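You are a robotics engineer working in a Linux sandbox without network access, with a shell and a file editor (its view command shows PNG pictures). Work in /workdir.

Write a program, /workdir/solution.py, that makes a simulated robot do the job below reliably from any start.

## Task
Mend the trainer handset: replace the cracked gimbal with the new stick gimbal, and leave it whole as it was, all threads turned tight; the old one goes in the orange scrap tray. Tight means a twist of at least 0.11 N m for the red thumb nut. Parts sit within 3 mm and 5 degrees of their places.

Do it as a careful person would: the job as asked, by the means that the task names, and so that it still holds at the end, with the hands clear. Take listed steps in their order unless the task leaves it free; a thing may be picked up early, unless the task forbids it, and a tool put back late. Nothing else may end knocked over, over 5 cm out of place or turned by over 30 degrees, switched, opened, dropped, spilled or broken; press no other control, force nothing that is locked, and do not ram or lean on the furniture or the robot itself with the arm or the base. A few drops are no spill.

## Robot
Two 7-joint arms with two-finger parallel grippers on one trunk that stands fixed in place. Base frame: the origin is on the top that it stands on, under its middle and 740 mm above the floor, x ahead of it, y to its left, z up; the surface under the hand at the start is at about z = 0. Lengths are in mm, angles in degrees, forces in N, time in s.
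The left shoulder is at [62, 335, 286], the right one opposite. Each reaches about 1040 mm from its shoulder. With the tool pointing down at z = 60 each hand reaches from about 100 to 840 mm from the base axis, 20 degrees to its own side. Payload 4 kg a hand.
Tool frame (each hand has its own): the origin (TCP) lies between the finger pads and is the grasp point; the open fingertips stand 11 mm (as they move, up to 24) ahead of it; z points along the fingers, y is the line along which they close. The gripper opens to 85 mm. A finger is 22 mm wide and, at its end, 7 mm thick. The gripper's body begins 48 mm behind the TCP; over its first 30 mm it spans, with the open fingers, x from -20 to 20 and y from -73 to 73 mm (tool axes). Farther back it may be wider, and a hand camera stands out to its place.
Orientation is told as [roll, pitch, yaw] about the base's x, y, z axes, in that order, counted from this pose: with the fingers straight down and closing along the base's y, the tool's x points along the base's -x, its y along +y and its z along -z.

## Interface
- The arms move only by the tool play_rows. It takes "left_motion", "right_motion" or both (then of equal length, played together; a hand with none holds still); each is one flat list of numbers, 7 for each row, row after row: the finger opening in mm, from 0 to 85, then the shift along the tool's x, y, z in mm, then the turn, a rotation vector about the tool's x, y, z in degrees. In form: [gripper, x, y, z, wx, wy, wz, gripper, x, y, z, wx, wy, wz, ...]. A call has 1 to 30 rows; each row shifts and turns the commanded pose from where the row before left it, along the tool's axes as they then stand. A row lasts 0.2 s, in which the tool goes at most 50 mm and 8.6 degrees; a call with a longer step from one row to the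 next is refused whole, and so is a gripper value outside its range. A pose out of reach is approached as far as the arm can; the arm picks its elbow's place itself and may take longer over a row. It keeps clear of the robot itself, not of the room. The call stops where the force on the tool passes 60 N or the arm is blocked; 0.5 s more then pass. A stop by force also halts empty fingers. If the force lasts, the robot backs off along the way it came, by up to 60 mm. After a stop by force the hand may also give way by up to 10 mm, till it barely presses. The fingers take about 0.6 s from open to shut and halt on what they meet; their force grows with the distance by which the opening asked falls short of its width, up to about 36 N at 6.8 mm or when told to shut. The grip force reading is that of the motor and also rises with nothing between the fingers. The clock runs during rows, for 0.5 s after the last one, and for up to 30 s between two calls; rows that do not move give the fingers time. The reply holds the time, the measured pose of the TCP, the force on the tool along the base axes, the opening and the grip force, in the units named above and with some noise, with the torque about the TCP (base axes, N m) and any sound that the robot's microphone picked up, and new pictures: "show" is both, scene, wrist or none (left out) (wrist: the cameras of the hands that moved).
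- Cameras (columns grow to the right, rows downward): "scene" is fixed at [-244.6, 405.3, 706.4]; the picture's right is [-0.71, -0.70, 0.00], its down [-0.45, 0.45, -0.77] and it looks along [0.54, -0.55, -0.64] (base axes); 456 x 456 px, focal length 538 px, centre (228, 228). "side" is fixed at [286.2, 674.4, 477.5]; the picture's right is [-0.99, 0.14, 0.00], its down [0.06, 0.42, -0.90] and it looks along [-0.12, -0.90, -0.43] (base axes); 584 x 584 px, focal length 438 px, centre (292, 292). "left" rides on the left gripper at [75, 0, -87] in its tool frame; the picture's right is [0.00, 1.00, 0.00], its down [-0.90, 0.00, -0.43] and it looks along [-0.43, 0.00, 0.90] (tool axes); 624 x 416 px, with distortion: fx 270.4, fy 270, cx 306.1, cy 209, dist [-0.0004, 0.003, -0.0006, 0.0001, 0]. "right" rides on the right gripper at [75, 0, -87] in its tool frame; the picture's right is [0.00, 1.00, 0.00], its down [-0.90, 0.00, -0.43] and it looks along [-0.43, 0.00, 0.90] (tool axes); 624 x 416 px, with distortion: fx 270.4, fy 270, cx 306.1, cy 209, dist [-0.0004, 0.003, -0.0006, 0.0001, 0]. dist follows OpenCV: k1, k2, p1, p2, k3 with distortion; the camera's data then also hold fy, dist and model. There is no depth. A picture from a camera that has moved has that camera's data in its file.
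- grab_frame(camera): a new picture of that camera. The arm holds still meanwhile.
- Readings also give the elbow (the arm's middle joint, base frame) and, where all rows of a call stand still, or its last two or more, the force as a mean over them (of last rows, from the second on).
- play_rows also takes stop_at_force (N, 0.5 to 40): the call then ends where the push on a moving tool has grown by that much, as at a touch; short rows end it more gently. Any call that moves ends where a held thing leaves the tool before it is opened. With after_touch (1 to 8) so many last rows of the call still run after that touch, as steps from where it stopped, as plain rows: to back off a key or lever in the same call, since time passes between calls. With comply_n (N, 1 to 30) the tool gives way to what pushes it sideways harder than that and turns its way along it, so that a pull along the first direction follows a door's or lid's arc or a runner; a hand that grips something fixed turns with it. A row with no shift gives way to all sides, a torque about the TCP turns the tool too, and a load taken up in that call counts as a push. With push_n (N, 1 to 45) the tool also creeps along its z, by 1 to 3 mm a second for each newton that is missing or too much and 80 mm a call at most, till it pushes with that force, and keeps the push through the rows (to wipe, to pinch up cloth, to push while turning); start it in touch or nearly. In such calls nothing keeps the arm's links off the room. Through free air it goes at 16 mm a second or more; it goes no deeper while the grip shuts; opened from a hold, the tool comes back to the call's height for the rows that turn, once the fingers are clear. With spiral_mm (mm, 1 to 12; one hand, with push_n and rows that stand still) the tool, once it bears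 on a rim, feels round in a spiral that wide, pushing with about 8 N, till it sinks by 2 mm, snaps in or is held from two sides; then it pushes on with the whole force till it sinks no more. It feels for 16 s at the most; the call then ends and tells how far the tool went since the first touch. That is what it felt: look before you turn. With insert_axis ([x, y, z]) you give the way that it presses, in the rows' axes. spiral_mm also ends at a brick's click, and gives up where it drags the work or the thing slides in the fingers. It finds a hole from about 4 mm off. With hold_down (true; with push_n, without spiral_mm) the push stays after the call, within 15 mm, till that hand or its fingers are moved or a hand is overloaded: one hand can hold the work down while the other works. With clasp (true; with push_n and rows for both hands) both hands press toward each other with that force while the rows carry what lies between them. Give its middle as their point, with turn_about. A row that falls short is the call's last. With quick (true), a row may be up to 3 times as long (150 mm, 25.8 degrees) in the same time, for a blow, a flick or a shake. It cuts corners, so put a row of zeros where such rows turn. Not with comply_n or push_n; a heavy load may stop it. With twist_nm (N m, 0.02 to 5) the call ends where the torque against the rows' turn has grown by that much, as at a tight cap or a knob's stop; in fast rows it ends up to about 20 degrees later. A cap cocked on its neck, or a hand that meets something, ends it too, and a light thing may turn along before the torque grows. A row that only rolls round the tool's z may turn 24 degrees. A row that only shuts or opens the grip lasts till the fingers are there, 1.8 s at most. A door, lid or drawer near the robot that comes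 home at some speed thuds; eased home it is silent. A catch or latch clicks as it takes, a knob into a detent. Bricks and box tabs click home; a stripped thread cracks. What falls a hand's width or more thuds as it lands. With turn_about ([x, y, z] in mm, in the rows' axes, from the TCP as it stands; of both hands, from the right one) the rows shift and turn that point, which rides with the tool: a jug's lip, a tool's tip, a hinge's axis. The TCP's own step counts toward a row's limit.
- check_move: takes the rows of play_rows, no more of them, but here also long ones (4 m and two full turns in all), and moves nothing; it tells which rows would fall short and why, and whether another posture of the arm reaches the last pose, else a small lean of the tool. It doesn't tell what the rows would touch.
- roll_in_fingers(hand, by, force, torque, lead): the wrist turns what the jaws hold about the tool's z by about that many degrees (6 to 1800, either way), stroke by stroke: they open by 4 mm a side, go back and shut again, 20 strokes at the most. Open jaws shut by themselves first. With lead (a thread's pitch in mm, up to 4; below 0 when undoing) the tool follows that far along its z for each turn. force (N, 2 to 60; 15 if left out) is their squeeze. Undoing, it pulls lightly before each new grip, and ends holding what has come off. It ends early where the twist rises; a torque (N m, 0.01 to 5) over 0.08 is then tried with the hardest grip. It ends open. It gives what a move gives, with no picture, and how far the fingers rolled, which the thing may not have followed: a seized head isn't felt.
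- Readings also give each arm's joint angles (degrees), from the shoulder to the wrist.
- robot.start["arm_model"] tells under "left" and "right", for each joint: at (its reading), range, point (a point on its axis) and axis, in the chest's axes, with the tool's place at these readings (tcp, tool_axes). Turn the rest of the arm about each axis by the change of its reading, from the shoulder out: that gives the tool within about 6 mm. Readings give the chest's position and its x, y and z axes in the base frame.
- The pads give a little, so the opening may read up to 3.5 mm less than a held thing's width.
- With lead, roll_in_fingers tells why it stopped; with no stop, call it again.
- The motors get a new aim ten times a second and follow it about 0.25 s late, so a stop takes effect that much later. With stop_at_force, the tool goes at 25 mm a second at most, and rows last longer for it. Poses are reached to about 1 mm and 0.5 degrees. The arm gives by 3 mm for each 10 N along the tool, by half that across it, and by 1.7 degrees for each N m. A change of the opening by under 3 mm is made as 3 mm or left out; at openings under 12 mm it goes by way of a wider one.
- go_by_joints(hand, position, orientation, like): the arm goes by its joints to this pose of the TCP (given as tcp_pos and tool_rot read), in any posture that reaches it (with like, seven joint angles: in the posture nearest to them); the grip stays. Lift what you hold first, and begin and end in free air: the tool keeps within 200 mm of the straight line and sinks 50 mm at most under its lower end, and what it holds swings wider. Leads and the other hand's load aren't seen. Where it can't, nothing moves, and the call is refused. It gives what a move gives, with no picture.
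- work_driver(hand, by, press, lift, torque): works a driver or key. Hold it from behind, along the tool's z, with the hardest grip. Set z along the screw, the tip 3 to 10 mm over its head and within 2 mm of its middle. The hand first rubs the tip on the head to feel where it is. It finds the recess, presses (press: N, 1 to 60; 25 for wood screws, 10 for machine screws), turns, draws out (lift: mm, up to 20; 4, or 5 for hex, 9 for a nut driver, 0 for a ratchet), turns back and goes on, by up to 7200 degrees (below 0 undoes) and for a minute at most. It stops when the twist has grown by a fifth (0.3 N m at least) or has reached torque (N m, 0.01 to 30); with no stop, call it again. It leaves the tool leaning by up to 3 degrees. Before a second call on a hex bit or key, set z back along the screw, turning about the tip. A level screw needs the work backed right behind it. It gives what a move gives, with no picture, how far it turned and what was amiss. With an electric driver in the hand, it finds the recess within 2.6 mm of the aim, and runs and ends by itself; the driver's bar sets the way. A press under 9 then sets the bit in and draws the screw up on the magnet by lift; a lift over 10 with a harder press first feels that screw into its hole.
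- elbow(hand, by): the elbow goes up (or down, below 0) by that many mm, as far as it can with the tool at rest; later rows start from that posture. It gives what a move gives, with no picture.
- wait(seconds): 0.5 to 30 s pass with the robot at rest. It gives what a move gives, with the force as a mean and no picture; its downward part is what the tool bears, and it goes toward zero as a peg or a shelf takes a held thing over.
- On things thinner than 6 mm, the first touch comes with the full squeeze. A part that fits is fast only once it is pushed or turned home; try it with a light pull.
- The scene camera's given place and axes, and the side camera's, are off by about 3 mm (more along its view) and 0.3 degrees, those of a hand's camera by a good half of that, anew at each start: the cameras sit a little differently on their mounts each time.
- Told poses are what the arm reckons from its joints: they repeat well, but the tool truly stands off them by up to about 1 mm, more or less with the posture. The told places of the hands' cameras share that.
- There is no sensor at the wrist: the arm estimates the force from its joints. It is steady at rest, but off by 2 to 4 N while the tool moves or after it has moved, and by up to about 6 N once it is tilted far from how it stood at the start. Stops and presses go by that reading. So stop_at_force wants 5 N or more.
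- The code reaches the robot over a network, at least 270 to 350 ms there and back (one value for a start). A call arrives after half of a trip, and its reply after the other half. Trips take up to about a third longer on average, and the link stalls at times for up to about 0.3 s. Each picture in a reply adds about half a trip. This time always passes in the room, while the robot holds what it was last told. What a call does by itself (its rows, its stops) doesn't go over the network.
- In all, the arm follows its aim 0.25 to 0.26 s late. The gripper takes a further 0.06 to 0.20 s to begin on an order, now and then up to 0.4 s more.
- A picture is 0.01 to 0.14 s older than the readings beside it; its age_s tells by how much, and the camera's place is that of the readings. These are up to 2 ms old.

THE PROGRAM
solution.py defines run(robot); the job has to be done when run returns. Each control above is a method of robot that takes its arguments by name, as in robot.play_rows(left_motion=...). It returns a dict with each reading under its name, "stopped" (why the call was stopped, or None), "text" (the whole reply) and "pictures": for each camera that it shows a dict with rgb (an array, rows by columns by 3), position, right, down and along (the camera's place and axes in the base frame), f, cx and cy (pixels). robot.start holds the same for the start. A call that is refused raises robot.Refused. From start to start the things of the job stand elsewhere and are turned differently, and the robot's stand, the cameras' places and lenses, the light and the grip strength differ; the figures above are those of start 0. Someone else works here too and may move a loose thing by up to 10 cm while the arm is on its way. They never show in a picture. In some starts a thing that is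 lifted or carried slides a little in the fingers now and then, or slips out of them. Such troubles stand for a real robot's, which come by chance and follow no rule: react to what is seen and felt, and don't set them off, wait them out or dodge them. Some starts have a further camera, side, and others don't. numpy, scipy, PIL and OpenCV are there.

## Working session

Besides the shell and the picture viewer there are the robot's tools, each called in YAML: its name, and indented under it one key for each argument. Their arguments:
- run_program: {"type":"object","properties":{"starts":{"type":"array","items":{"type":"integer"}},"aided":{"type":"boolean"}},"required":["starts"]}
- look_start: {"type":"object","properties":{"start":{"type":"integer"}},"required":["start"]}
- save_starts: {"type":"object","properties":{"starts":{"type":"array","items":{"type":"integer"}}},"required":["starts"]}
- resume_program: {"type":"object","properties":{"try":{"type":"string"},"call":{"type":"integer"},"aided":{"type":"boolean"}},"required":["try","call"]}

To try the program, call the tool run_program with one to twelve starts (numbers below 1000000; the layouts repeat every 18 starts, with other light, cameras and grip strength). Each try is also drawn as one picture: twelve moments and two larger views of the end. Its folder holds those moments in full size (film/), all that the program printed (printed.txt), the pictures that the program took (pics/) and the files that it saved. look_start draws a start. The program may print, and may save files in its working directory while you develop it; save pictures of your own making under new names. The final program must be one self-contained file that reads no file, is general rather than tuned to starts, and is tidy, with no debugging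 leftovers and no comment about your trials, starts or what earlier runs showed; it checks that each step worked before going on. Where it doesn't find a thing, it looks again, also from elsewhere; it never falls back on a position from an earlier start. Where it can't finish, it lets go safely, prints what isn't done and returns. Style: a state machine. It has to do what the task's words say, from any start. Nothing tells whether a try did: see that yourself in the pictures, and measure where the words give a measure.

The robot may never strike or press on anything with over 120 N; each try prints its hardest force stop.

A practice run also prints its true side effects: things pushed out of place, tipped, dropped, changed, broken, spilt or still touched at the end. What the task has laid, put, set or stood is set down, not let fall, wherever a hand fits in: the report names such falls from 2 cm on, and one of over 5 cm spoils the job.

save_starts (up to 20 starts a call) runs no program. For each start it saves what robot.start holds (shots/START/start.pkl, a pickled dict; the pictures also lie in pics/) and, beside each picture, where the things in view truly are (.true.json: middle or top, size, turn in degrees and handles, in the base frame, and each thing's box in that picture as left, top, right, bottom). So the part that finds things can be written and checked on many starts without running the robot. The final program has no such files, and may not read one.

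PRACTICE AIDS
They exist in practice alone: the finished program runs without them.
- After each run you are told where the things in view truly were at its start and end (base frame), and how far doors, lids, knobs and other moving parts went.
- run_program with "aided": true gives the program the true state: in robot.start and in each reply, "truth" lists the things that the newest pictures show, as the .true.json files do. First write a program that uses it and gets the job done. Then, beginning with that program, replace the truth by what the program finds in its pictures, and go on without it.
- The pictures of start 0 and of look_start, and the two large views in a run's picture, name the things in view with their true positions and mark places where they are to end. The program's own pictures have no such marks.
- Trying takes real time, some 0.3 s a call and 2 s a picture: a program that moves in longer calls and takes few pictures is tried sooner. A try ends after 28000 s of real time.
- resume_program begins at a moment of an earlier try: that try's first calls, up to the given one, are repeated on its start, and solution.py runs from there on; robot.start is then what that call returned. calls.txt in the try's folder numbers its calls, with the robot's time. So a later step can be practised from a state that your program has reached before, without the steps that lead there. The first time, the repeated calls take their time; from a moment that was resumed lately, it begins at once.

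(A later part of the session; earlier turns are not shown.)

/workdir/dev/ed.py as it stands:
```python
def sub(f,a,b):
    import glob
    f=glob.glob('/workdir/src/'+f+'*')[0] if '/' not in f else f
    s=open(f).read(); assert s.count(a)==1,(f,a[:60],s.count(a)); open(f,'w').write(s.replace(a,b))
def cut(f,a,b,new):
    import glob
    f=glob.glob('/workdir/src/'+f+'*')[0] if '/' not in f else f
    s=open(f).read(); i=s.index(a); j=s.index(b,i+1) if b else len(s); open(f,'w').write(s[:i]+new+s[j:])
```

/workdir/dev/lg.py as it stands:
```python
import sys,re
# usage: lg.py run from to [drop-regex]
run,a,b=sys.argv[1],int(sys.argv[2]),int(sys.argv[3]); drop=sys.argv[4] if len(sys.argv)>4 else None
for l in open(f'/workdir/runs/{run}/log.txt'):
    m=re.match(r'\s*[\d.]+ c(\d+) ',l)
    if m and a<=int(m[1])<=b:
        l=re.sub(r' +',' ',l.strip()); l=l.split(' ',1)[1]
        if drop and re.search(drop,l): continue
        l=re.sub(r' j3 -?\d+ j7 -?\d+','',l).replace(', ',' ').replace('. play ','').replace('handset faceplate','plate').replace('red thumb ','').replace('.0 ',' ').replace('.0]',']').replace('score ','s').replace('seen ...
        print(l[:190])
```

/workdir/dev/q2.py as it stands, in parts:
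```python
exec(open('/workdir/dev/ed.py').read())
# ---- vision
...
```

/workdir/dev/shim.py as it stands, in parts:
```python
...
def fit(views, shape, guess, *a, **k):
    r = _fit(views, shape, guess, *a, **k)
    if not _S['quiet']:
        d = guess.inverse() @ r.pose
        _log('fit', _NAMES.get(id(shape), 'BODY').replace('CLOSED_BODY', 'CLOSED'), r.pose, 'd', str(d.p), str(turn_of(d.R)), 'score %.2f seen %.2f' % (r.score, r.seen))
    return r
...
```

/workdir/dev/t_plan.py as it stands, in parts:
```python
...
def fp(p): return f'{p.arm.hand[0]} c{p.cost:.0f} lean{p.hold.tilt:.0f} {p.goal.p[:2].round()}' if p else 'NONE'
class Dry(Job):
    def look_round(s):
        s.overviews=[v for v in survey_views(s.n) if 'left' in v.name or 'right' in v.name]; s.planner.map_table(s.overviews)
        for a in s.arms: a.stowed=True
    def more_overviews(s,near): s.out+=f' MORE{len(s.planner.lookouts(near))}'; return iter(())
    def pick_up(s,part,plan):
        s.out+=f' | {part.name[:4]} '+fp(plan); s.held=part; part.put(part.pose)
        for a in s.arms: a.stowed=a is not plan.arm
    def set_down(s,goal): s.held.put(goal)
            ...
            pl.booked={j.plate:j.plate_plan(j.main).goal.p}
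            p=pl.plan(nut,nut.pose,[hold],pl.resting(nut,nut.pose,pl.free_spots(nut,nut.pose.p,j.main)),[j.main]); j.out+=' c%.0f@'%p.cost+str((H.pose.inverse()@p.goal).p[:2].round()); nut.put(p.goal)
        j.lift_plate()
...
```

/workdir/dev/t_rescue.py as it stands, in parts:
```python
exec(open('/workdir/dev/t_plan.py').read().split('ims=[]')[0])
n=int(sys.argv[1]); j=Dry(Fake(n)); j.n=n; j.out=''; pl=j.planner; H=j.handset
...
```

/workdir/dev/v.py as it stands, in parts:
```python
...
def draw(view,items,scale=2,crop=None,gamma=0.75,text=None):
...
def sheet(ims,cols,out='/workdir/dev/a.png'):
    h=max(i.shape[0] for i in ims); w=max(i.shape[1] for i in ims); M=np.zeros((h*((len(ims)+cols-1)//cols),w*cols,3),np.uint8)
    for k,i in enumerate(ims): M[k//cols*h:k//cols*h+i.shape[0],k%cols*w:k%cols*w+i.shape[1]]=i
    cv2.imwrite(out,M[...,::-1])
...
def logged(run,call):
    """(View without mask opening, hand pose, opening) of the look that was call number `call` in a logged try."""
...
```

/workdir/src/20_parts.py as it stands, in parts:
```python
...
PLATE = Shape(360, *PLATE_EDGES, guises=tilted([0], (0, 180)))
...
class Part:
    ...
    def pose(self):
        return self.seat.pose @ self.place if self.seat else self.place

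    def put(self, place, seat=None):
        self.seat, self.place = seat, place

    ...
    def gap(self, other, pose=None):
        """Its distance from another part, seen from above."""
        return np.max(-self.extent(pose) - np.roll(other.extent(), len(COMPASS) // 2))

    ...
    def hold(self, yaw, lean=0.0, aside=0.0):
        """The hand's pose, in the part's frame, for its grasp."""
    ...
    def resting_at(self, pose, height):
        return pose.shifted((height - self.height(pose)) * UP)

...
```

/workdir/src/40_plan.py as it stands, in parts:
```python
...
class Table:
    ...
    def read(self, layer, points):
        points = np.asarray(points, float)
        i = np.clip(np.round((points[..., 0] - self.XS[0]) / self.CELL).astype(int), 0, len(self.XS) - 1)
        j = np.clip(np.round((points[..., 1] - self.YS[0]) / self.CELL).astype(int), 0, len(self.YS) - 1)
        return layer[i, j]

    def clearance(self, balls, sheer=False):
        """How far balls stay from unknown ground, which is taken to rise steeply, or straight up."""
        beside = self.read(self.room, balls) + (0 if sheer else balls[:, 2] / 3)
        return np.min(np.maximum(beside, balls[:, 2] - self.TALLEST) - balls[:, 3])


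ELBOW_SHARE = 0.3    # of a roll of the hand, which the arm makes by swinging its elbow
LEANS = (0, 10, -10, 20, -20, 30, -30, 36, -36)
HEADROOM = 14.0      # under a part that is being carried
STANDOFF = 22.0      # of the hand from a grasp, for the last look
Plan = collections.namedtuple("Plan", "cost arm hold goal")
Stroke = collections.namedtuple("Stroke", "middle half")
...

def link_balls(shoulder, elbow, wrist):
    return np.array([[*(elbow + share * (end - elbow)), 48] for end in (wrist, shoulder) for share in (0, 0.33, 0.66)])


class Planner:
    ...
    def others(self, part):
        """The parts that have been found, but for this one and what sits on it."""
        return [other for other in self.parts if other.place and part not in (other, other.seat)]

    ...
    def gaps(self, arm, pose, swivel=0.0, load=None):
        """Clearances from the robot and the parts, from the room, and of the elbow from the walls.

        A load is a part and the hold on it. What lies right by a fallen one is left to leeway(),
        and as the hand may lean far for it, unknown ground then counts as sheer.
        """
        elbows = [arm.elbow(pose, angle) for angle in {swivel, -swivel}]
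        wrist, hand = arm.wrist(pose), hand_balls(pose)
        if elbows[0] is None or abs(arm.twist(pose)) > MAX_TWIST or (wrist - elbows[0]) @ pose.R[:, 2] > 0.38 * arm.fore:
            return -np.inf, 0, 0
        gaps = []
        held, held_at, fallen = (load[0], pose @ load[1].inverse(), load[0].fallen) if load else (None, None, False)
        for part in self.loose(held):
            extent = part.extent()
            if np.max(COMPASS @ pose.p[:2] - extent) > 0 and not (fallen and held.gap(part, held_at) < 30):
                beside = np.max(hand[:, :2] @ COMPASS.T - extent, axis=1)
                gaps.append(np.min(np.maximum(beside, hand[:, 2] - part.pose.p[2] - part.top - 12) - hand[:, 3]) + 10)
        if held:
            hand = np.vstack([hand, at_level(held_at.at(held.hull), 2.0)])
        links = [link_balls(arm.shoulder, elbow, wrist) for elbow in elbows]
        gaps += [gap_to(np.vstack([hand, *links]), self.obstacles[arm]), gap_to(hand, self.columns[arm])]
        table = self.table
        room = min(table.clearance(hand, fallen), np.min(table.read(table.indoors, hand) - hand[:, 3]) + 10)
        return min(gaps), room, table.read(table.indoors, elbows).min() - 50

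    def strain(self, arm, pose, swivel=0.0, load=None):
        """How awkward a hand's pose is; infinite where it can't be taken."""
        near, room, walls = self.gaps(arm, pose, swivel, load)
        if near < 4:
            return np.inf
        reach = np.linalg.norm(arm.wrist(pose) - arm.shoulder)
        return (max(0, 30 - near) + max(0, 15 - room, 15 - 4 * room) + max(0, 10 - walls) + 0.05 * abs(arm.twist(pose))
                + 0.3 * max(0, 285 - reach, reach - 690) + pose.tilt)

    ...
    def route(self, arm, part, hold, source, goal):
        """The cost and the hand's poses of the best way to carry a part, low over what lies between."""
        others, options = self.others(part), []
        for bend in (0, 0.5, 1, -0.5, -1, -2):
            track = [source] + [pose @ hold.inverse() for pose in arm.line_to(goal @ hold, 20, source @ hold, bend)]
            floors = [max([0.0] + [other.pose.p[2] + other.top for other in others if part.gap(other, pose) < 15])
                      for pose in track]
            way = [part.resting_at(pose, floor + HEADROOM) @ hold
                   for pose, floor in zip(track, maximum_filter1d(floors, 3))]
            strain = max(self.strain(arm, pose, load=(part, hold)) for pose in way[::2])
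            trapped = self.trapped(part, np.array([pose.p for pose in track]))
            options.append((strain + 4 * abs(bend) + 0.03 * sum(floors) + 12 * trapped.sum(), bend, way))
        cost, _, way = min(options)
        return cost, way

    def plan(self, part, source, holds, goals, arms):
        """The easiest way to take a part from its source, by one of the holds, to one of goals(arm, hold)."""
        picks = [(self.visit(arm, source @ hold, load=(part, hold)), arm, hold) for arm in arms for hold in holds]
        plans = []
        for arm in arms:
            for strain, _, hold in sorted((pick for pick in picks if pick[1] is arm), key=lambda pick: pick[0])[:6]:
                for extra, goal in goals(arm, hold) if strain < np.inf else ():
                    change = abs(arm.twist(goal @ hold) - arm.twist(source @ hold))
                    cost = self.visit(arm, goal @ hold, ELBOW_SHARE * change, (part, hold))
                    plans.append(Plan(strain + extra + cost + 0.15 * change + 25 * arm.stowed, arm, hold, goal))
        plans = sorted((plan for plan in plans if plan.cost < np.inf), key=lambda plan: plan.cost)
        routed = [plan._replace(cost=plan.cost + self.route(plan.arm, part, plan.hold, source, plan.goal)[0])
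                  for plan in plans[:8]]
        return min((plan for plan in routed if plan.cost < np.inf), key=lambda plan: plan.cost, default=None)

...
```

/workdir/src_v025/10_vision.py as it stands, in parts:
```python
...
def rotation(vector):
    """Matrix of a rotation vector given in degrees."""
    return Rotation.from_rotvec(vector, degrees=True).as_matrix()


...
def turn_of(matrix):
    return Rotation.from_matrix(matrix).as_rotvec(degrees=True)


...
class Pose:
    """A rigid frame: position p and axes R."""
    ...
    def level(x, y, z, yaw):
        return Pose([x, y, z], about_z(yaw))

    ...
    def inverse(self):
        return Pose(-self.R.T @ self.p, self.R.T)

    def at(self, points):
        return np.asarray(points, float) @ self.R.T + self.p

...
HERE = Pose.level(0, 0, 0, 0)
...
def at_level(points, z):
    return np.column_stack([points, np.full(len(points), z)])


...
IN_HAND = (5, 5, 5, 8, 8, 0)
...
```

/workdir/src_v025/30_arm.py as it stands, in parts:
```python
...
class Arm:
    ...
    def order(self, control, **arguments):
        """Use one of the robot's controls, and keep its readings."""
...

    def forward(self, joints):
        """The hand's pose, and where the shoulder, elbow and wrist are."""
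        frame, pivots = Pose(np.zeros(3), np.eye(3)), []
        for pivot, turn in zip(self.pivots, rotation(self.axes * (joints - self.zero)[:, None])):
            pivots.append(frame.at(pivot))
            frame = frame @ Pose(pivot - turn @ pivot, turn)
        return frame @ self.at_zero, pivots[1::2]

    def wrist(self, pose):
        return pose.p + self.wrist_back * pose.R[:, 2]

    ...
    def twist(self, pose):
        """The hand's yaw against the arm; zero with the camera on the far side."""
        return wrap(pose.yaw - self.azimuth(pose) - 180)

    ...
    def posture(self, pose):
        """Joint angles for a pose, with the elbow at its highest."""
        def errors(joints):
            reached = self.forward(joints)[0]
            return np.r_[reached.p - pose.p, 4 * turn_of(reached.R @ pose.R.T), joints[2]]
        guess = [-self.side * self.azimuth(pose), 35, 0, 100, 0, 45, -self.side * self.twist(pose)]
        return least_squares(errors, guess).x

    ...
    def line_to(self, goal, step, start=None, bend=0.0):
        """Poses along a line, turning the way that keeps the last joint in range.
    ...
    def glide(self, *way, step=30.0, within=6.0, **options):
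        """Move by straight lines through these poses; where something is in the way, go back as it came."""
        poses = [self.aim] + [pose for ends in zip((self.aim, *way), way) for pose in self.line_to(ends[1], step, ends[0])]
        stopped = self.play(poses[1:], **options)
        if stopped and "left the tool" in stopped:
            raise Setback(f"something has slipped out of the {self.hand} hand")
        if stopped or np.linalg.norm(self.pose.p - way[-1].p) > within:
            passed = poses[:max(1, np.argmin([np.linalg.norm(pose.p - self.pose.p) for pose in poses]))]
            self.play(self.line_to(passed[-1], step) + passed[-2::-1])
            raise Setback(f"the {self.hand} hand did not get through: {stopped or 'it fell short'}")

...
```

```bash
cd /workdir; python dev/lg.py 026_start7 436 474 'travel|go_b|TRUE (blue|stick|plate)' | cut -c1-150; echo; python dev/lg.py 026_start7 668 676 'TRUE' | cut -c1-150;  python dev/lg.py 026_start7 752 761 'TRUE (blue|stick|nut)' | cut -c1-150; python dev/lg.py 026_start7 774 782 'TRUE (blue|stick|nut)' | cut -c1-150
```

```text
c436 r 1 [357.1 168.2 150.4] [0.1 0.2 -169.8] F [0 0.8 0.3] M 0.1 w 85.2
c438 look right
c440 look right
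c440 search DIAL within 25 <390.4 193 40.4 y-151 t39.3> 0.20 <315.4 201.1 36.7 y-36.2 t41.7> 0.12
c440 search TUMBLED_GIMBAL within 25 <355.5 167 32.5 y64.2 t124.4> 0.97 <355.5 167 32.5 y64.2 t124.4> 0.97 <357.7 167.1 33.9 y172.4 t130.3> 0.65
c440 search TUMBLED_GIMBAL within 25 <355.6 167 32.5 y154.6 t124.5> 0.97 <355.5 167 32.5 y64.2 t124.4> 0.97 <357.2 171.4 43.6 y46.5 t161.3> 0.52
c440 find_fallen -> (.,.,.,.)
c440 may_stay cracked gimbal
c440 may_stay -> False
c440 clear_round cracked gimbal
c440 plan -> (-106.28,right,<-2.1 -3.7 28.8 y-120 t10.0>,<383.9 75.6 0 y0.0>)
c440 approach right thumb nut <-2.1 -3.7 28.8 y-120 t10.0>
c441 r 1 [356.8 168.3 149.8] [0 -0.1 19.1] F [-1.4 1.1 -0.8] M 0.04 w 85.2
c443 r 1 [335.7 135.5 149.9] [0.2 10 -120.1] F [-0.7 2.4 -0.4] M 0.01 w 32.4
c444 look right
c444 fit NUT <339.4 142.2 0 y0.0> d [0. 0. 0.] [0. 0. 0.] s0.00 v1.00
c444 spot thumb nut (.) [339.4 142.2 0. ] 140.00
c444 spot -> False
c444 !! the thumb nut is not where it was
c444 !! the thumb nut is not where it was
c444 !! the thumb nut is not where it was
c444 !! the thumb nut is not where it was
c444 recover
c444 retrieve cracked gimbal
c444 find_fallen cracked gimbal
c446 r 1 [355.6 167 225.3] [0.1 -0.1 99.2] F [-0.5 1.7 0.4] M 0.01 w 85.2
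c447 look right
c449 look right
c451 look right
c453 look right
c453 search DIAL within 110 <265.8 276.4 15.9 y-0 t0.9> 0.35 <280.7 254.9 40 y165.3 t22.0> 0.21 <305.8 100.1 36.8 y-151.8 t38.6> 0.20
c453 search TUMBLED_GIMBAL within 110 <355.7 166.8 32.5 y-115.2 t124.2> 0.95 <355.7 166.8 32.5 y64.8 t124.3> 0.95 <355.7 166.8 32.6 y64.8 t124.2> 0.95
c453 search TUMBLED_GIMBAL within 110 <355.7 166.8 32.5 y155.1 t124.3> 0.95 <355.7 166.8 32.5 y64.8 t124.2> 0.95 <355.7 166.8 32.6 y64.8 t124.2> 0.95
c455 look right
c457 look right
c458 r 1 [359.9 175 149.7] [0.3 -0.1 -169.9] F [0.6 0.4 0.3] M 0.03 w 85.2
c460 look right
c462 look right
c462 search DIAL within 25 <362 220.1 22 y-127.9 t59.3> 0.17 <382.8 193.3 -2.5 y0 t6.5> 0.12
c462 search TUMBLED_GIMBAL within 25 <355.5 167.1 32.6 y64.5 t124.4> 0.96 <355.5 167.1 32.6 y64.5 t124.4> 0.96 <351.9 171.1 37.3 y-85.3 t131.9> 0.49
c462 search TUMBLED_GIMBAL within 25 <355.5 167.1 32.6 y154.8 t124.5> 0.97 <355.5 167.1 32.6 y64.5 t124.4> 0.96 <363.8 184.3 19.4 y64.3 t55.4> 0.47
c462 find_fallen -> (.,.,.,.)
c462 may_stay cracked gimbal
c462 may_stay -> False
c462 rescue cracked gimbal 2.50 300
c462 rescue -> (129.92,right,<0 22.2 42.2 y90 t110.0>,<370 235 22.6 y156.3 t70.0>)
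c462 pick_up cracked gimbal (129.92,right,<0 22.2 42.2 y90 t110.0>,<370 235 22.6 y156.3 t70.0>)
c462 approach right cracked gimbal <0 22.2 42.2 y90 t110.0>
c463 r 1 [360.2 175.1 149.8] [0 0.2 19.1] F [-0.4 0.8 -1.1] M 0 w 85.2
c465 r 1 [378.5 215.2 150.4] [-0.5 -14.4 -115.4] F [-1.2 1.3 -0.9] M 0.01 w 24.4
c466 r 21 [12] [378.3 214.2 49.5] [-0.6 -14.5 -115.4] F [-0.1 1.2 0] M 0.08 w 24.4
c467 r 1 [12] [378.4 214.4 50] [-0.5 -14.4 -115.4] F [-0.1 1.1 0.1] M 0.06 w 24.4
c468 r 5 [12] [376.4 210.6 30.9] [-0.4 -14.3 -115.4] F [1.6 2.3 5.5] M -0.03 w 24.4
c469 r 1 [376.9 210.1 30.9] [-0.2 -14.3 -115.4] F [1.1 1.1 5.4] M -0.06 w 9.2
c470 look right
c470 fit GIMBAL <355.6 166.4 34.9 y154.8 t130.4> d [ 0.5 -1.9 -0.2] [ 6.1 -0.1 -0. ] s0.50 v0.19
c470 set_down <370 235 22.6 y156.3 t70.0>
c470 carry <370 235 22.6 y156.3 t70.0>
c471 r 5 [376.3 209.8 53.4] [-0.4 -14.3 -115.4] F [-1 0.7 -1.1] M -0.18 w 9.2
c472 r 8 [382.2 263.7 68.6] [0.3 39.8 -113.9] F [0.2 4.8 -0.9] M 0.06 w 8.8
c472 lower <370 235 22.6 y156.3 t70.0>
c473 r 11 [6] [383.3 264.2 53.6] [0.1 40 -113.2] F [-0.4 2.8 1.3] M 0.18 w 0.0
c473 !! the cracked gimbal is no longer in the fingers
c473 !! the cracked gimbal is no longer in the fingers
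c473 !! the cracked gimbal is no longer in the fingers
c473 !! the cracked gimbal is no longer in the fingers
c473 recover
c474 r 1 [383.4 264.4 53.6] [0 40.1 -113.2] F [-0.1 3.7 2.9] M 0.18 w 0.0

c668 look right
c668 fit PLATE <580.7 -304.4 -38 y-99.4> d [ 0.1 -0.4 0. ] [ 0. 0. -0.] s0.96 v0.69
c669 r 1 [12] [580.6 -304.7 52.9] [-0.3 0 170.6] F [0.3 0.9 2.4] M 0.17 w 32.0
c670 r 5 [12] [580.6 -304.5 30.9] [-0.3 -0.1 170.6] F [0.6 1.8 0.2] M 0.13 w 32.0
c671 r 1 [580.5 -304.5 30.6] [-0.2 0 170.6] F [0.2 1.9 0.4] M 0.09 w 12.0
c672 look right
c672 fit PLATE <580.4 -303.9 -38.5 y-99.4> d [-0.3 -0.2 -0.4] [-0.2 -0.2 -0. ] s0.95 v0.70
c672 fetch -> (44.99,right,<0 0 68.7 y-90.0>,<223.4 -6.5 0 y-38.6>)
c672 insert handset <0 0 0 y0.0> 16.00
c672 bring_over handset <0 0 0 y0.0> 20.00
c672 carry <223.4 -6.5 0 y-38.6>
c673 r 3 [580.6 -304.3 45.3] [-0.3 0 170.6] F [0 1.3 -1.3] M 0.19 w 12.0
c674 r 27 [499.9 -287.6 44.4] [0 0 -178.7] F [1.4 1.4 -1.1] M 0.06 w 0 STOP stopped in row 5 (right hand): the held thing left the tool; the commanded
c674 !! something has slipped out of the right hand
c674 !! something has slipped out of the right hand
c674 !! something has slipped out of the right hand
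c674 recover
c675 r 1 [500 -287.7 44.3] [0 0 -178.7] F [1.6 1.5 -1] M 0.06 w 0.0
c676 r 1 [500 -287.7 44.3] [0 0 -178.7] F [1.6 1.5 -0.9] M 0.07 w 12.0
c752 r 20 [12] [470 -388.6 52.9] [0 0.1 -175.9] F [-0.1 1.4 0.2] M 0.15 w 31.6
c753 look right
c753 fit PLATE <469.2 -388.5 -38 y-85.8> d [-0.2 -0.3 0. ] [0. 0. 0.1] s0.95 v0.69
c754 r 1 [12] [470 -388.6 53.2] [0 0.1 -175.9] F [-0.1 1.3 0.3] M 0.15 w 31.6
c755 r 5 [12] [469 -388.4 31.1] [0 0.1 -175.9] F [0.9 1.8 1] M 0.19 w 31.6
c756 r 1 [469 -388.3 31.3] [0 0.1 -176] F [0.7 2 2.4] M 0.2 w 12.0
c757 look right
c757 TRUE plate [469 -388 10] y-86 t0
c757 fit PLATE <468.8 -388 -38.4 y-86.0> d [-0.3 -0.3 -1. ] [-0.4 0.1 0. ] s0.95 v0.70
c757 fetch -> (43.05,right,<0 0 68.7 y-90.0>,<223.4 -6.5 0 y-38.6>)
c757 insert handset <0 0 0 y0.0> 16.00
c757 bring_over handset <0 0 0 y0.0> 20.00
c757 carry <223.4 -6.5 0 y-38.6>
c758 r 3 [469 -388.7 44.6] [0 0.1 -175.9] F [0.8 1.7 -1.8] M -0.06 w 12.0
c759 r 25 [222.7 -6.5 110.4] [0.2 -0.1 -128.4] F [0.6 1.6 -0.6] M 0.2 w 12.0
c759 look_past_load
c760 look right
c760 TRUE plate [223 -7 80] y-38 t0
c760 fit PLATE <219 -10.3 40.9 y-38.4 t8.0> d [-0.5 -4.9 0.1] [-7.4 1.4 -0. ] s0.34 v0.72
c760 !! the faceplate has slid in the fingers
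c760 !! the faceplate has slid in the fingers
c760 !! the faceplate has slid in the fingers
c760 recover
c761 r 1 [223 -6.8 110.5] [0.1 0 -128.5] F [0.7 1.5 -0.5] M 0.2 w 12.0
c761 park [223. -6.8 110.5]
c761 plan -> (138.28,right,<0 0 68.7 y-90.0>,<580 -305 -38 y-99.0>)
c761 set_down <580 -305 -38 y-99.0>
c761 carry <580 -305 -38 y-99.0>
c774 look right
c774 fit PLATE <581.1 -304.7 -38 y-98.9> d [-0. -0.2 0. ] [ 0. 0. -0.] s0.95 v0.69
c775 r 1 [12] [581.2 -304.4 53.1] [-0.1 0.1 171.1] F [0.3 0.8 1.3] M 0.43 w 32.0
c776 r 5 [12] [581.4 -304.8 30.6] [-0.1 0.1 171.1] F [1 2.2 1] M 0.22 w 32.0
c777 r 1 [581.4 -304.8 30.9] [-0.2 0.1 171.1] F [0.6 2.2 1.4] M 0.28 w 12.0
c778 look right
c778 fit PLATE <580.6 -304.2 -38.5 y-98.9> d [-0.2 -1. -0.7] [-0.3 -0.2 0. ] s0.95 v0.70
c778 fetch -> (44.93,right,<0 0 68.7 y-90.0>,<223.4 -6.5 0 y-38.6>)
c778 insert handset <0 0 0 y0.0> 16.00
c778 bring_over handset <0 0 0 y0.0> 20.00
c778 carry <223.4 -6.5 0 y-38.6>
c779 r 3 [580.9 -304.8 45] [-0.1 0.1 171.1] F [0.6 1.1 -2.1] M 0 w 12.0
c780 r 28 [223 -6.4 110.3] [0.1 0 -128.8] F [2.3 -0.5 -2.3] M 0.18 w 12.0
c780 look_past_load
c781 look right
c781 TRUE plate [223 -7 80] y-39 t0
c781 fit PLATE <218.7 -10.8 41 y-38.8 t8.2> d [-0.5 -5.1 0.1] [-7.8 1.3 0. ] s0.34 v0.68
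c781 !! the faceplate has slid in the fingers
c781 !! the faceplate has slid in the fingers
c781 !! the faceplate has slid in the fingers
c781 recover
c782 r 1 [223.1 -6.6 110.4] [0 0 -128.8] F [2 -0.9 -2.4] M 0.17 w 12.0
c782 park [223.1 -6.6 110.4]
c782 plan -> (138.20,right,<0 0 68.7 y-90.0>,<580 -305 -38 y-99.3>)
c782 set_down <580 -305 -38 y-99.3>
c782 carry <580 -305 -38 y-99.3>
```

```bash
cd /workdir; python dev/lg.py 026_start14 240 300 'travel|go_b|TRUE|look|search' | cut -c1-130 | head -40; echo; python dev/lg.py 026_start14 468 486 'travel|TRUE (blue|stick|nut|cra)|look' | cut -c1-150
cat > /tmp/x5.py <<'EOF'
exec(open('/workdir/dev/v.py').read())
ims=[]
for c0,c in ((757,760),(778,781)):
    v0,p0,_=logged('026_start7',c0); looks=p0.inverse()@fit([v0],PLATE,p0@Pose.level(0,0,68.7,-90).inverse(),IN_HAND).pose
    v,p,w=logged('026_start7',c); a=fit([v],PLATE,p@looks,IN_HAND); b=fit([v],PLATE,p@looks,IN_HAND,(2,2)); print(a.score,b.score,b.pose.tilt,(p@looks).inverse().at(b.pose.p))
    ims+=[draw(v,[(PLATE,a.pose)],scale=1.5,text=str(c)),draw(v,[(PLATE,b.pose)],scale=1.5)]
sheet(ims[:2],2)
EOF
python /tmp/x5.py
```

```text
c241 l 1 [274 -21.7 150.6] [0.1 0 72.1] F [1.7 -0.6 -1.3] M 0.14 w 85.1
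c245 find_fallen -> (.,.,.,.)
c245 may_stay thumb nut
c245 may_stay -> False
c245 clear_round thumb nut
c245 plan -> (-43.79,left,<0 0 68.7 y-90.0>,<184.9 -126.6 0 y-86.9>)
c245 approach left handset <0 0 68.7 y-90.0>
c246 l 1 [274.1 -21.3 150] [0 -0.1 -98.5] F [3.2 -2.2 -1.6] M -0.05 w 85.1
c248 l 1 [200.4 -48.6 150.2] [-0.2 0.1 -176.7] F [3.1 -0.2 2.7] M 0.15 w 31.9
c249 fit CLOSED <200.8 -48.2 0 y-86.9> d [-0. 0.2 0. ] [0. 0. 0.1] s0.96 v0.89
c250 l 12 [12] [201.2 -48.3 91] [-0.2 0.1 -176.7] F [1.9 0.5 1.3] M 0.19 w 31.9
c251 fit CLOSED <200.8 -48.1 0 y-86.9> d [-0. 0. 0.] [ 0. 0. -0.] s0.92 v0.70
c252 l 1 [12] [201.2 -48.3 91.1] [-0.2 0.1 -176.7] F [1.9 0.7 1.2] M 0.19 w 31.9
c253 l 5 [12] [201 -48 68.7] [-0.2 0.1 -176.7] F [0.9 0.1 0.5] M 0.37 w 31.9
c254 l 1 [201 -48.3 68.5] [-0.2 0.1 -176.8] F [0.7 -0.9 0.6] M 0.2 w 12.0
c255 l 17 [185.4 -125.2 68.7] [-0.4 0.1 -176.7] F [3.2 5.2 0.5] M 0.18 w 12.0
c256 l 1 [184.8 -127.1 68.3] [0.1 -0.1 -176.8] F [2.4 0.1 -1.2] M 0.27 w 24.1
c257 l 3 [184.8 -126.7 150.9] [0.2 -0.1 -176.8] F [1.2 0.1 0.5] M 0.22 w 24.1
c258 fit CLOSED <185.2 -125 0 y-86.7> d [-1.7 0.3 0. ] [0. 0. 0.2] s0.94 v0.91
c258 clear_round -> True
c258 find_fallen thumb nut
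c260 l 1 [283.3 -21.1 224.3] [-0.1 -0.1 -17.5] F [2.1 -0.5 -0.8] M 0.13 w 85.1
c272 l 1 [274.5 -21.7 150.2] [0 0 72.2] F [0.9 -1 0.2] M 0.31 w 85.1
c276 find_fallen -> (.,.,.,.)
c276 may_stay thumb nut
c276 may_stay -> False
c276 rescue thumb nut 2.50 230
c276 rescue -> (223.54,right,<-23.1 0 13.1 y0 t60.0>,<310 40 1.8 y-85.6 t20.0>)
c276 pick_up thumb nut (223.54,right,<-23.1 0 13.1 y0 t60.0>,<310 40 1.8 y-85.6 t20.0>)
c276 approach right thumb nut <-23.1 0 13.1 y0 t60.0>
c277 l 1 [274.1 -21.7 150.5] [0.1 0 -98.6] F [2.7 -0.9 0.4] M 0.09 w 85.1
c280 r 1 [259.8 -22.4 150] [-0.2 29.4 -177.3] F [2.5 0.1 -2.3] M 0.03 w 31.9
c281 r 20 [12] [260 -22.6 53.2] [-0.1 29.4 -177.3] F [0.6 -1.7 -1.1] M 0.24 w 31.9
c282 r 1 [12] [260.1 -22.4 53.6] [-0.2 29.4 -177.3] F [0.6 -1.7 -1.1] M 0.22 w 31.9
c283 r 5 [12] [271.1 -21.9 33.7] [-0.1 29.4 -177.3] F [1.6 -0.9 0.2] M 0.12 w 31.9
c284 r 1 [270.6 -21.9 33.8] [-0.1 29.4 -177.3] F [1.4 -0.6 -0.4] M 0.09 w 20.4
c285 fit NUT <286 -18.6 11.7 y-176.7 t100.4> d [-1.1 -2.5 -2.7] [-0.6 11. -0. ] s0.55 v0.69
c285 set_down <310 40 1.8 y-85.6 t20.0>
c285 carry <310 40 1.8 y-85.6 t20.0>
c286 r 3 [270.3 -22 48.2] [-0.2 29.4 -177.3] F [2 0.1 -2.2] M 0.04 w 20.4

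c468 l 4 [295 160.3 150.2] [-0.1 0.1 168.7] F [3.1 0.2 -0.5] M 0.23 w 32.5
c469 TRUE nut [296 159 7] y110 t0
c469 fit NUT <294.8 159.3 0 y-54.3> d [ 0.4 -0.5 0. ] [0. 0. 0.] s0.81 v1.00
c469 ===== LIFT_PLATE real 1453
c469 plan -> (216.39,left,<0 0 68.7 y-90.0>,<325 340 -38 y-10.0>)
c469 pick_up faceplate (216.39,left,<0 0 68.7 y-90.0>,<325 340 -38 y-10.0>)
c469 approach left faceplate <0 0 68.7 y-90.0>
c470 . go_b l 0 [185.3 -125.7 149.8] [-0.3 0 -176.8] F [3.6 1.2 1.5] M 0.21 w 32.5
c471 l 1 [185.5 -125.5 149.9] [-0.3 0 -176.9] F [3.6 1.1 1.5] M 0.21 w 32.5
c472 fit CLOSED <185.3 -125.7 0 y-86.7> d [ 0. -0.2 0. ] [ 0. 0. -0.] s0.96 v0.92
c473 l 12 [12] [185.4 -126.1 90.8] [-0.3 0 -176.9] F [1 -0.8 0.4] M 0.23 w 32.5
c474 fit CLOSED <185.5 -125.7 0 y-86.7> d [0. 0.2 0. ] [0. 0. 0.] s0.92 v0.70
c475 l 1 [12] [185.4 -126 90.7] [-0.3 0 -176.8] F [0.8 -0.8 0.3] M 0.23 w 32.5
c476 l 5 [12] [185.7 -125.6 68.5] [-0.3 -0.1 -176.9] F [0.8 -2.5 2.1] M 0.29 w 32.5
c477 l 1 [185.6 -125.7 68.8] [-0.3 0 -176.8] F [0.7 -2.9 2.1] M 0.32 w 12.0
c478 fit PLATE <185 -125.8 0.2 y-86.8 t0.5> d [ 0.4 -0.6 0.1] [-0.5 -0.2 -0. ] s0.85 v0.74
c478 set_down <325 340 -38 y-10.0>
c478 carry <325 340 -38 y-10.0>
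c479 l 8 [185.6 -125.7 111.2] [-0.3 0 -176.9] F [2.7 0 -3] M 0.18 w 12.0
c480 l 26 [324.4 340.5 44.4] [-0.1 0.1 -99.9] F [2.1 -1 -2.5] M 0.37 w 12.0
c480 lower <325 340 -38 y-10.0>
c481 l 13 [6] [325.1 340 30.5] [0 0 -99.9] F [2 -0.4 -2.2] M 0.5 w 12 STOP stopped in row 13 (left hand): the force on the tool changed by as much as 
c481 lower -> -0.20
c481 release <325 340 -38 y-10.0>
c482 l 1 [324.9 339.9 30.5] [0 0 -100] F [2.5 -1 -0.9] M 0.34 w 31.9
c483 l 4 [324.9 340 52.5] [0.1 0 -100] F [1.8 -0.8 -2.5] M 0.32 w 31.9
c484 l 4 [325.3 340.4 150.6] [0.1 0 -100] F [2.3 -0.5 -0.7] M 0.29 w 31.9
c485 TRUE plate [325 340 10] y-10 t0
c485 TRUE leaflet [483 11 133] y-87 t0
c485 fit PLATE <324.7 340.5 -38 y-10.0> d [-0.4 0.4 0. ] [ 0. 0. -0.] s0.98 v1.00
c485 ===== SCRAP_OLD real 1492
c486 . go_b l 0 [396 160.6 661.1] [0.1 33 153.6] F [1.5 -1.3 -0.5] M 0.3 w 31.9
0.3372093023255814 0.14634146341463414 0.8382413521126296 [-0.09 -0.53 -0.33]
0.3373493975903614 0.13414634146341464 1.3035768926797757 [ 0.31 -1.31 -1.47]
```

View /workdir/dev/a.png

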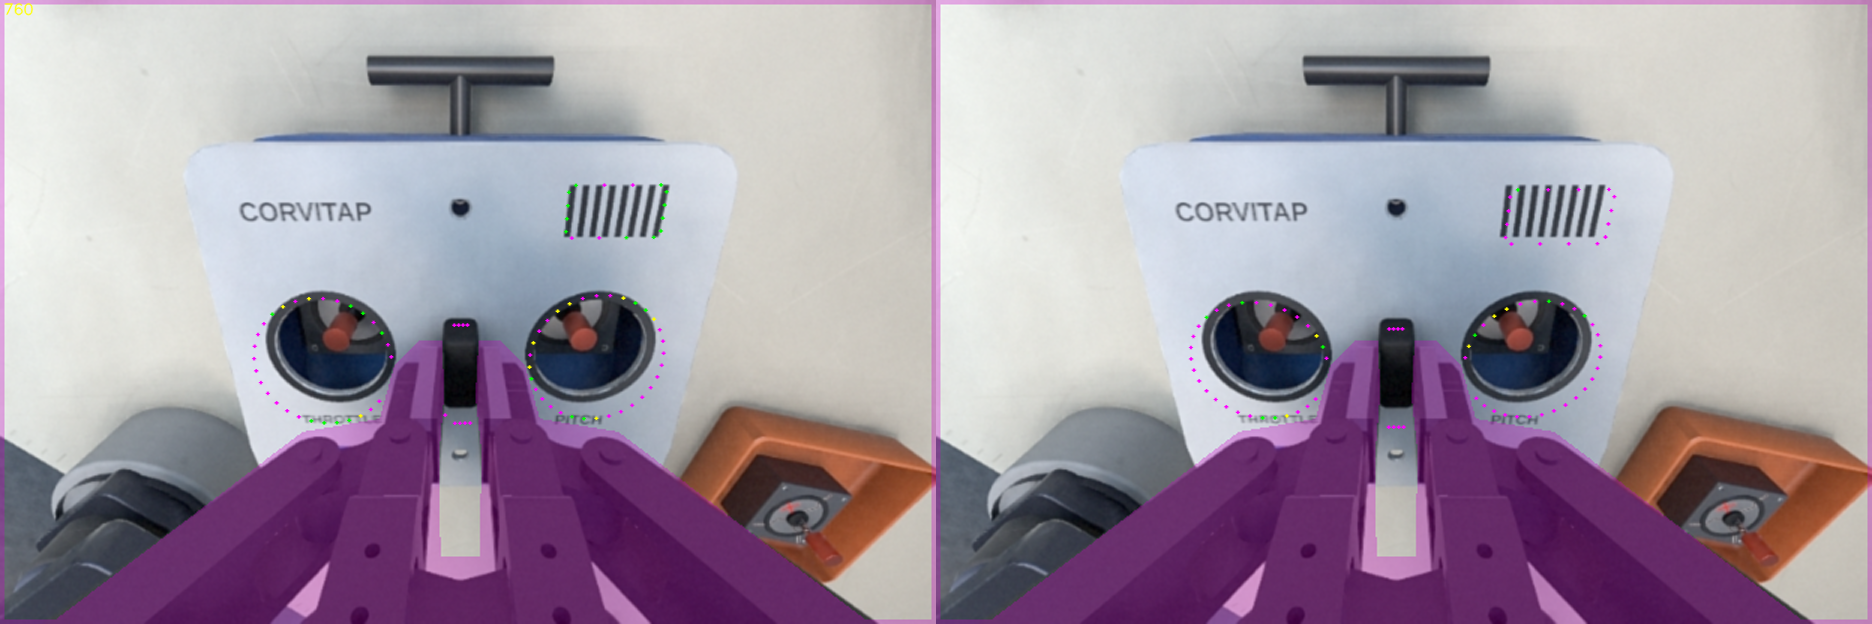

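```bash
cd /workdir; cat > /tmp/e6.py <<'EOF'
exec(open('/workdir/dev/ed.py').read())
cut('30','    def forward(self, joints):','    def wrist(self','''    def chain(self, joints):
        """The hand's pose, and a point on each joint's axis and its direction."""
        frame, pivots, axes = HERE, [], []
        for pivot, axis, turn in zip(self.pivots, self.axes, rotation(self.axes * (joints - self.zero)[:, None])):
            pivots.append(frame.at(pivot))
            axes.append(frame.R @ axis)
            frame = frame @ Pose(pivot - turn @ pivot, turn)
        return frame @ self.at_zero, np.array(pivots), np.array(axes)

    def forward(self, joints):
        """The hand's pose, and where the shoulder, elbow and wrist are."""
        hand, pivots, _ = self.chain(joints)
        return hand, pivots[1::2]

    def elbow_track(self, joints, poses):
        """Where the elbow goes as the hand follows these poses, turning the joints as little as it can."""
        track = []
        for goal in [*poses, poses[-1]]:
            hand, pivots, axes = self.chain(joints)
            slopes = np.vstack([np.radians(np.cross(axes, hand.p - pivots)).T, axes.T])
            joints = joints + np.linalg.pinv(slopes, 1e-3) @ np.r_[goal.p - hand.p, turn_of(goal.R @ hand.R.T)]
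            track.append(pivots[3])
        return track

''')
sub('30','''        if stopped or np.linalg.norm(self.pose.p - way[-1].p) > within:
''','''        if stopped and "upper arm" in stopped:
            self.order(self.robot.elbow, hand=self.hand, by=150)
        if stopped or np.linalg.norm(self.pose.p - way[-1].p) > within:
''')
sub('40','''at_level(held_at.at(held.hull), 2.0)])''','''at_level(held_at.at(held.hull), -15.0 if fallen else 2.0)])''')
sub('40','''        return (max(0, 30 - near) + max(0, 15 - room, 15 - 4 * room) + max(0, 10 - walls) + 0.05 * abs(arm.twist(pose))
''','''        return (max(0, 30 - near) + squeeze(room) + squeeze(walls) + 0.05 * abs(arm.twist(pose))
''')
sub('40','''def link_balls(''','''def squeeze(room):
    """The cost of having so little room."""
    return max(0, 15 - room, 15 - 4 * room)


def link_balls(''')
sub('40','''        table = self.table
        room = min(table.clearance(hand, fallen), np.min(table.read(table.indoors, hand) - hand[:, 3]) + 10)
        return min(gaps), room, table.read(table.indoors, elbows).min() - 50
''','''        inside = np.min(self.table.read(self.table.indoors, hand) - hand[:, 3]) + 10
        return min(gaps), min(inside, self.table.clearance(hand, fallen)), self.table.elbow_room(elbows)
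''')
sub('40','''        return np.min(np.maximum(beside, balls[:, 2] - self.TALLEST) - balls[:, 3])
''','''        return np.min(np.maximum(beside, balls[:, 2] - self.TALLEST) - balls[:, 3])

    def elbow_room(self, points):
        """How far an elbow at these points stays from the table's edges, where there may be walls."""
        return self.read(self.indoors, points).min() - 50
''')
cut('40','        others, options = self.others(part), []','    def plan(self','''        others, options, start = self.others(part), [], source @ hold
        joints = arm.joints if np.linalg.norm(arm.pose.p - start.p) < 5 else arm.posture(start)
        for bend, base in ROUTES:
            track = [source] + [pose @ hold.inverse() for pose in arm.line_to(goal @ hold, 20, start, bend)]
            floors = [max([base] + [other.pose.p[2] + other.top for other in others if part.gap(other, pose) < 15])
                      for pose in track]
            way = [part.resting_at(pose, floor + HEADROOM) @ hold
                   for pose, floor in zip(track, maximum_filter1d(floors, 3))]
            strain = max(self.strain(arm, pose, load=(part, hold)) for pose in way[::2])
            if strain < np.inf:
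                strain += squeeze(self.table.elbow_room(arm.elbow_track(joints, way)) - 15)
            trapped = self.trapped(part, np.array([pose.p for pose in track]))
            options.append((strain + 4 * abs(bend) + 0.03 * sum(floors) + 12 * trapped.sum(), way))
        return min(options, key=lambda option: option[0])

''')
sub('40','''Plan = collections''','''ROUTES = (0, 0), (0.5, 0), (1, 0), (-0.5, 0), (-1, 0), (-2, 0), (0, 80), (1, 80)    # bend, and least height to clear
Plan = collections''')
EOF
python /tmp/e6.py; grep -ho 'the arm was blocked ([a-z ]*)' runs/*/log.txt runs/*/printed.txt | sort | uniq -c
python - <<'EOF'
s=open('/workdir/dev/t_plan.py').read()
s=s.replace("s.held=part; part.put(part.pose)","s.held=part; s.out+=info(s,plan,part); part.put(part.pose)").replace("' c%.0f@'%p.cost+","' c%.0f'%p.cost+info(j,p,nut)+'@'+")
s=s.replace("class Dry(Job):","""def info(j,p,part):
    pl=j.planner; way=pl.route(p.arm,part,p.hold,part.pose,p.goal)[1]
    return '(r%.0f e%.0f)'%(min(pl.gaps(p.arm,w,load=(part,p.hold))[1] for w in way),pl.table.elbow_room(p.arm.elbow_track(p.arm.posture(part.pose@p.hold),way)))
class Dry(Job):""")
open('/workdir/dev/t_plan.py','w').write(s)
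EOF
(OMP_NUM_THREADS=1 python dev/t_plan.py 0 1 2 3 22 5 6 7 8 > /tmp/pa.txt 2>&1 &) ; OMP_NUM_THREADS=1 python dev/t_plan.py 9 10 11 12 13 14 15 16 17 > /tmp/pb.txt 2>&1; sleep 15; cat /tmp/pa.txt /tmp/pb.txt | sed 's/lean0 //g; s/  */ /g; s/MORE[0-9] //; s/vp.... //'
```

```text
     60 the arm was blocked (hand on something outside)
     16 the arm was blocked (upper arm on something outside)
9 w[7. 6.] main left w7 y0 0/140 c60(r44 e225)@[184. 76.] 0/140 c65(r19 e285)@[249. 160.] | face l c85 [325. 475.](r14 e235) | crac l c26 [ 222. -147.](r100 e220) | new l c118 lean10 [205. -20.](r182 e200) | new l c27 [312. 81.](r100 e210) 35s
10 w[8. 5.] main left w8 y0 0/140 c56(r177 e183)@[179. -59.] 0/140 c70(r128 e220)@[167. 28.] | face l c76 [340. 205.](r43 e240) | crac l c35 [ 252. -330.](r180 e230) | new l c44 [244. -89.](r196 e200) 20s
11 w[15. inf] main left w15 y0 0/110 c54(r22 e80)@[ -24. -217.] 0/140 c103(r44 e205)@[-152. 150.] | face l c148 [340. 220.](r16 e180) | crac l c92 [ 400. -200.](r45 e190) | crac r c38 [ 341. -345.](r45 e250) | new l c52 [ 220. -194.](r149 e170) 42s
12 w[19. 5.] main left w19 y0 0/140 c67(r105 e165)@[190. 59.] 0/140 c68(r62 e230)@[-381. 210.] | face l c74 [355. 385.](r113 e188) | crac l c25 [ 151. -131.](r153 e175) | new l c165 lean30 [265. 550.](r68 e165) | new l c41 [268. 102.](r123 e190) 42s
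13 w[6. 7.] main left w6 y0 0/140 c57(r187 e162)@[ 31. -158.] 0/140 c83(r131 e220)@[-360. 150.] | face l c101 [ 385. -185.](r46 e215) | crac l c25 [ 186. -175.](r162 e172) | new l c33 [316. 12.](r88 e245) 21s
14 w[97. 96.] | hand l c32 [212. -36.](r72 e210) main right w27 y0 0/130 c75(r44 e190)@[-171. 20.] 0/140 c81(r109 e235)@[-157. -55.] | face r c153 [ 295. -515.](r16 e195) | crac r c24 [ 376. -309.](r42 e200) | new r c49 [195. -79.](r151 e180) 21s
15 w[41. 58.] main left w41 y0 0/100 c51(r182 e140)@[183. -6.] 0/140 c75(r83 e163)@[ 68. -169.] | face l c93 [340. 190.](r43 e162) | crac l c22 [ 411. -117.](r53 e175) | new l c78 [219. -72.](r8 e110) 18s
16 w[ 9. 83.] main left w9 y0 0/140 c32(r20 e237)@[-106. -161.] 0/140 c68(r140 e258)@[-185. -78.] | face l c70 [445. 145.](r72 e265) | crac r c62 [256. 337.](r132 e90) | new r c115 [295. 190.](r77 e171) | new l c54 [281. 24.](r132 e272) 27s
17 w[16. 24.] main right w24 y0 0/120 c75(r29 e138)@[185. 41.] 0/140 c45(r133 e155)@[-178. 118.] | face r c137 [ 445. -425.](r88 e155) | crac r c44 [ 299. -270.](r145 e176) | new r c34 [233. -95.](r109 e180) 17s
```

```bash
cd /workdir; sleep 45; cat /tmp/pa.txt | sed 's/lean0 //g; s/  */ /g; s/MORE[0-9] //; s/vp.... //'; grep -c 'STOP.*the arm was blocked' runs/*/log.txt | grep -v ':0'; grep -l 'the arm was blocked' runs/*/printed.txt
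```

```text
0 w[6. 9.] main right w9 y0 0/140 c68(r23 e200)@[324. -20.] 0/140 c89(r24 e220)@[ 381. -109.] | face r c72 [295. 175.](r39 e220) | crac r c31 [ 334. -306.](r103 e245) | new r c84 lean10 [145. 70.](r128 e165) | new r c46 [ 292. -110.](r120 e180) 34s
1 w[96. 98.] | hand r c35 [213. -29.](r182 e172) main left w27 y0 0/110 c70(r69 e142)@[ 128. -156.] 0/140 c51(r120 e205)@[155. 114.] | face l c126 [355. 280.](r109 e170) | crac l c21 [ 221. -293.](r186 e180) | new l c31 [212. -76.](r137 e180) 21s
2 w[inf inf] | hand r c46 [257. 285.](r34 e195) main right w18 y0 0/140 c89(r17 e120)@[-168. 33.] 0/140 c87(r23 e140)@[-344. 259.] | face r c78 [235. 25.](r46 e205) | crac r c208 [115. 145.](r143 e220) | crac l c117 lean10 [ 45. 528.](r62 e140) | new l c200 lean30 [ 85. 145.](r80 e255) | new r c78 [223. 318.](r143 e265) 47s
3 w[inf 34.] main right w34 y0 -60/80 c65(r64 e97)@[ 80. -148.] 0/140 c43(r130 e190)@[158. 119.] | face r c116 [ 400. -155.](r14 e174) | crac r c101 [340. 10.](r39 e161) | crac l c37 [ 186. -193.](r39 e195) | new l c237 lean30 [265. 325.](r56 e300) | new r c54 [176. 125.](r138 e152) 49s
22 w[117. 104.] | hand l c35 [205. 43.](r99 e250) main left w24 y0 0/140 c89(r31 e220)@[ 98. 154.] 0/140 c78(r72 e165)@[ 268. -156.] | face l c125 [370. 385.](r32 e245) | crac l c21 [ 190. -168.](r164 e245) | new r c64 [325. 190.](r52 e295) | new l c59 [192. -2.](r37 e285) 36s
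5 w[5. 7.] main right w7 y0 0/140 c74(r66 e215)@[297. 93.] 0/140 c81(r44 e205)@[388. 40.] | face r c82 [250. 265.](r80 e240) | crac r c26 [ 321. -225.](r140 e245) | new r c55 [295. -34.](r156 e165) 18s
6 w[inf inf] | hand r c63 lean10 [ 313. -485.](r98 e122) main right w29 y0 0/100 c47(r161 e143)@[175. -91.] 0/130 c74(r121 e160)@[ 277. -117.] | face r c69 [ 415. -695.](r60 e132) | crac r c22 [ 483. -365.](r65 e174) | new r c26 [ 358. -473.](r28 e230) 16s
7 w[inf inf] | hand r c34 [223. -9.](r115 e180) main right w19 y0 0/130 c61(r119 e145)@[-183. 33.] 0/140 c55(r173 e184)@[-152. 114.] | face r c126 [ 580. -305.](r18 e171) | crac r c41 [ 297. -249.](r133 e185) | new r c32 [260. -38.](r165 e186) 21s
8 w[8. 5.] main right w5 y0 0/140 c35(r152 e145)@[ 9. -166.] 0/140 c59(r39 e230)@[-177. 39.] | face r c122 [ 505. -305.](r21 e200) | crac r c29 [ 251. -174.](r187 e175) | new r c27 [255. 45.](r202 e170) 18s
runs/023_start8/log.txt:12
runs/026_start0/log.txt:4
runs/010_start13/printed.txt
runs/010_start5/printed.txt
runs/010_start8/printed.txt
runs/023_start8/printed.txt
runs/026_start0/printed.txt
```

```bash
cd /workdir; cut -c1-170 runs/023_start8/printed.txt | uniq -c; n=$(grep -m1 -o ' c[0-9]* .*STOP.*the arm was blocked' runs/023_start8/log.txt | awk '{print substr($1,2)}'); python dev/lg.py 023_start8 $((n-6)) $((n+2)) 'TRUE (blue|stick|pla|cra)|!!' | cut -c1-170
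```

```text
      2 UNDO_NUTS: dropped thumb n
      1 LIFT_PLATE: dropped facepla
      1 SCRAP_OLD: dropped cracked
      1 FIT_NEW: dropped new gim
      1 FIT_NEW: the left hand fell short
      1 FIT_NEW: the left hand was stopped: stopped in row 2 (left hand): the arm was blocked (hand on something outside); the commanded pose is now the measured one
      1 FIT_NEW: the left hand was stopped: stopped in row 3 (left hand): the arm was blocked (hand on something outside); the commanded pose is now the measured one
      1 FIT_NEW: the left hand fell short
      7 FIT_NEW: the left hand was stopped: stopped in row 2 (left hand): the arm was blocked (hand on something outside); the commanded pose is now the measured one
      1 While letting go: the left hand was stopped: stopped in row 4 (left hand): the arm was blocked (hand on something outside); the commanded pose is now the measured one
      1 Not done: fit the new gimbal; put the faceplate back; put the thumb nuts back and tighten them; leave the handset where it was; check the work
      1 sim 1763 real 2504 calls 683
c648 l 1 [381.2 221.7 38.8] [-0.2 39.9 100.7] F [0.5 0.6 2] M 0.17 w 47.9
c649 look left
c649 fit GIMBAL <385.8 197.1 29.2 y-79.6 t93.9> d [ 5.1 -0.1 -0.8] [-0.3 -4. 0. ] s0.85 v0.91
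c649 set_down <505 370 4.2 y-6.9 t10.0>
c649 carry <505 370 4.2 y-6.9 t10.0>
c650 l 3 [380.8 222.3 52.8] [-0.2 39.9 100.7] F [0.1 -0.8 -1.6] M 0.12 w 47.9
c651 l 16 [513.8 374.3 51.7] [1.7 -34.2 173.1] F [-14.3 6.8 17.2] M 0.32 w 47.9
c651 recover
c652 l 1 [513.8 374.1 52] [1.7 -34.3 173] F [-14.3 7.2 18.6] M 0.4 w 47.9
c652 park [513.8 374.1 52. ]
c652 plan -> (116.77,left,<14.6 -0 24.3 y180 t50.0>,<505 370 4.2 y-7 t10.0>)
c652 set_down <505 370 4.2 y-7 t10.0>
c652 carry <505 370 4.2 y-7 t10.0>
c653 l 1 [513.8 374.6 49.6] [1.8 -33.8 172.9] F [-15.8 7.2 20.4] M 0.35 w 47.9
c654 l 2 [530.7 360.3 71.2] [0.8 -35.3 171.8] F [4.9 1.3 -2.5] M 0.15 w 47.9 STOP stopped in row 2 (left hand): the arm was blocked (hand on something outside); the comma
c654 recover
c655 l 1 [529.5 359.8 71.6] [0.9 -35.6 171.8] F [1.1 -0.5 2.2] M -0.02 w 47.9
c655 park [529.5 359.8 71.6]
c655 plan -> (117.95,left,<14.6 -0 24.3 y180 t50.0>,<520 370 4.2 y-6.7 t10.0>)
c655 set_down <520 370 4.2 y-6.7 t10.0>
c655 carry <520 370 4.2 y-6.7 t10.0>
c656 l 4 [529.9 362.1 50.8] [1.7 -33.3 171.8] F [-3.9 3.5 10.2] M 0.35 w 47.9
```

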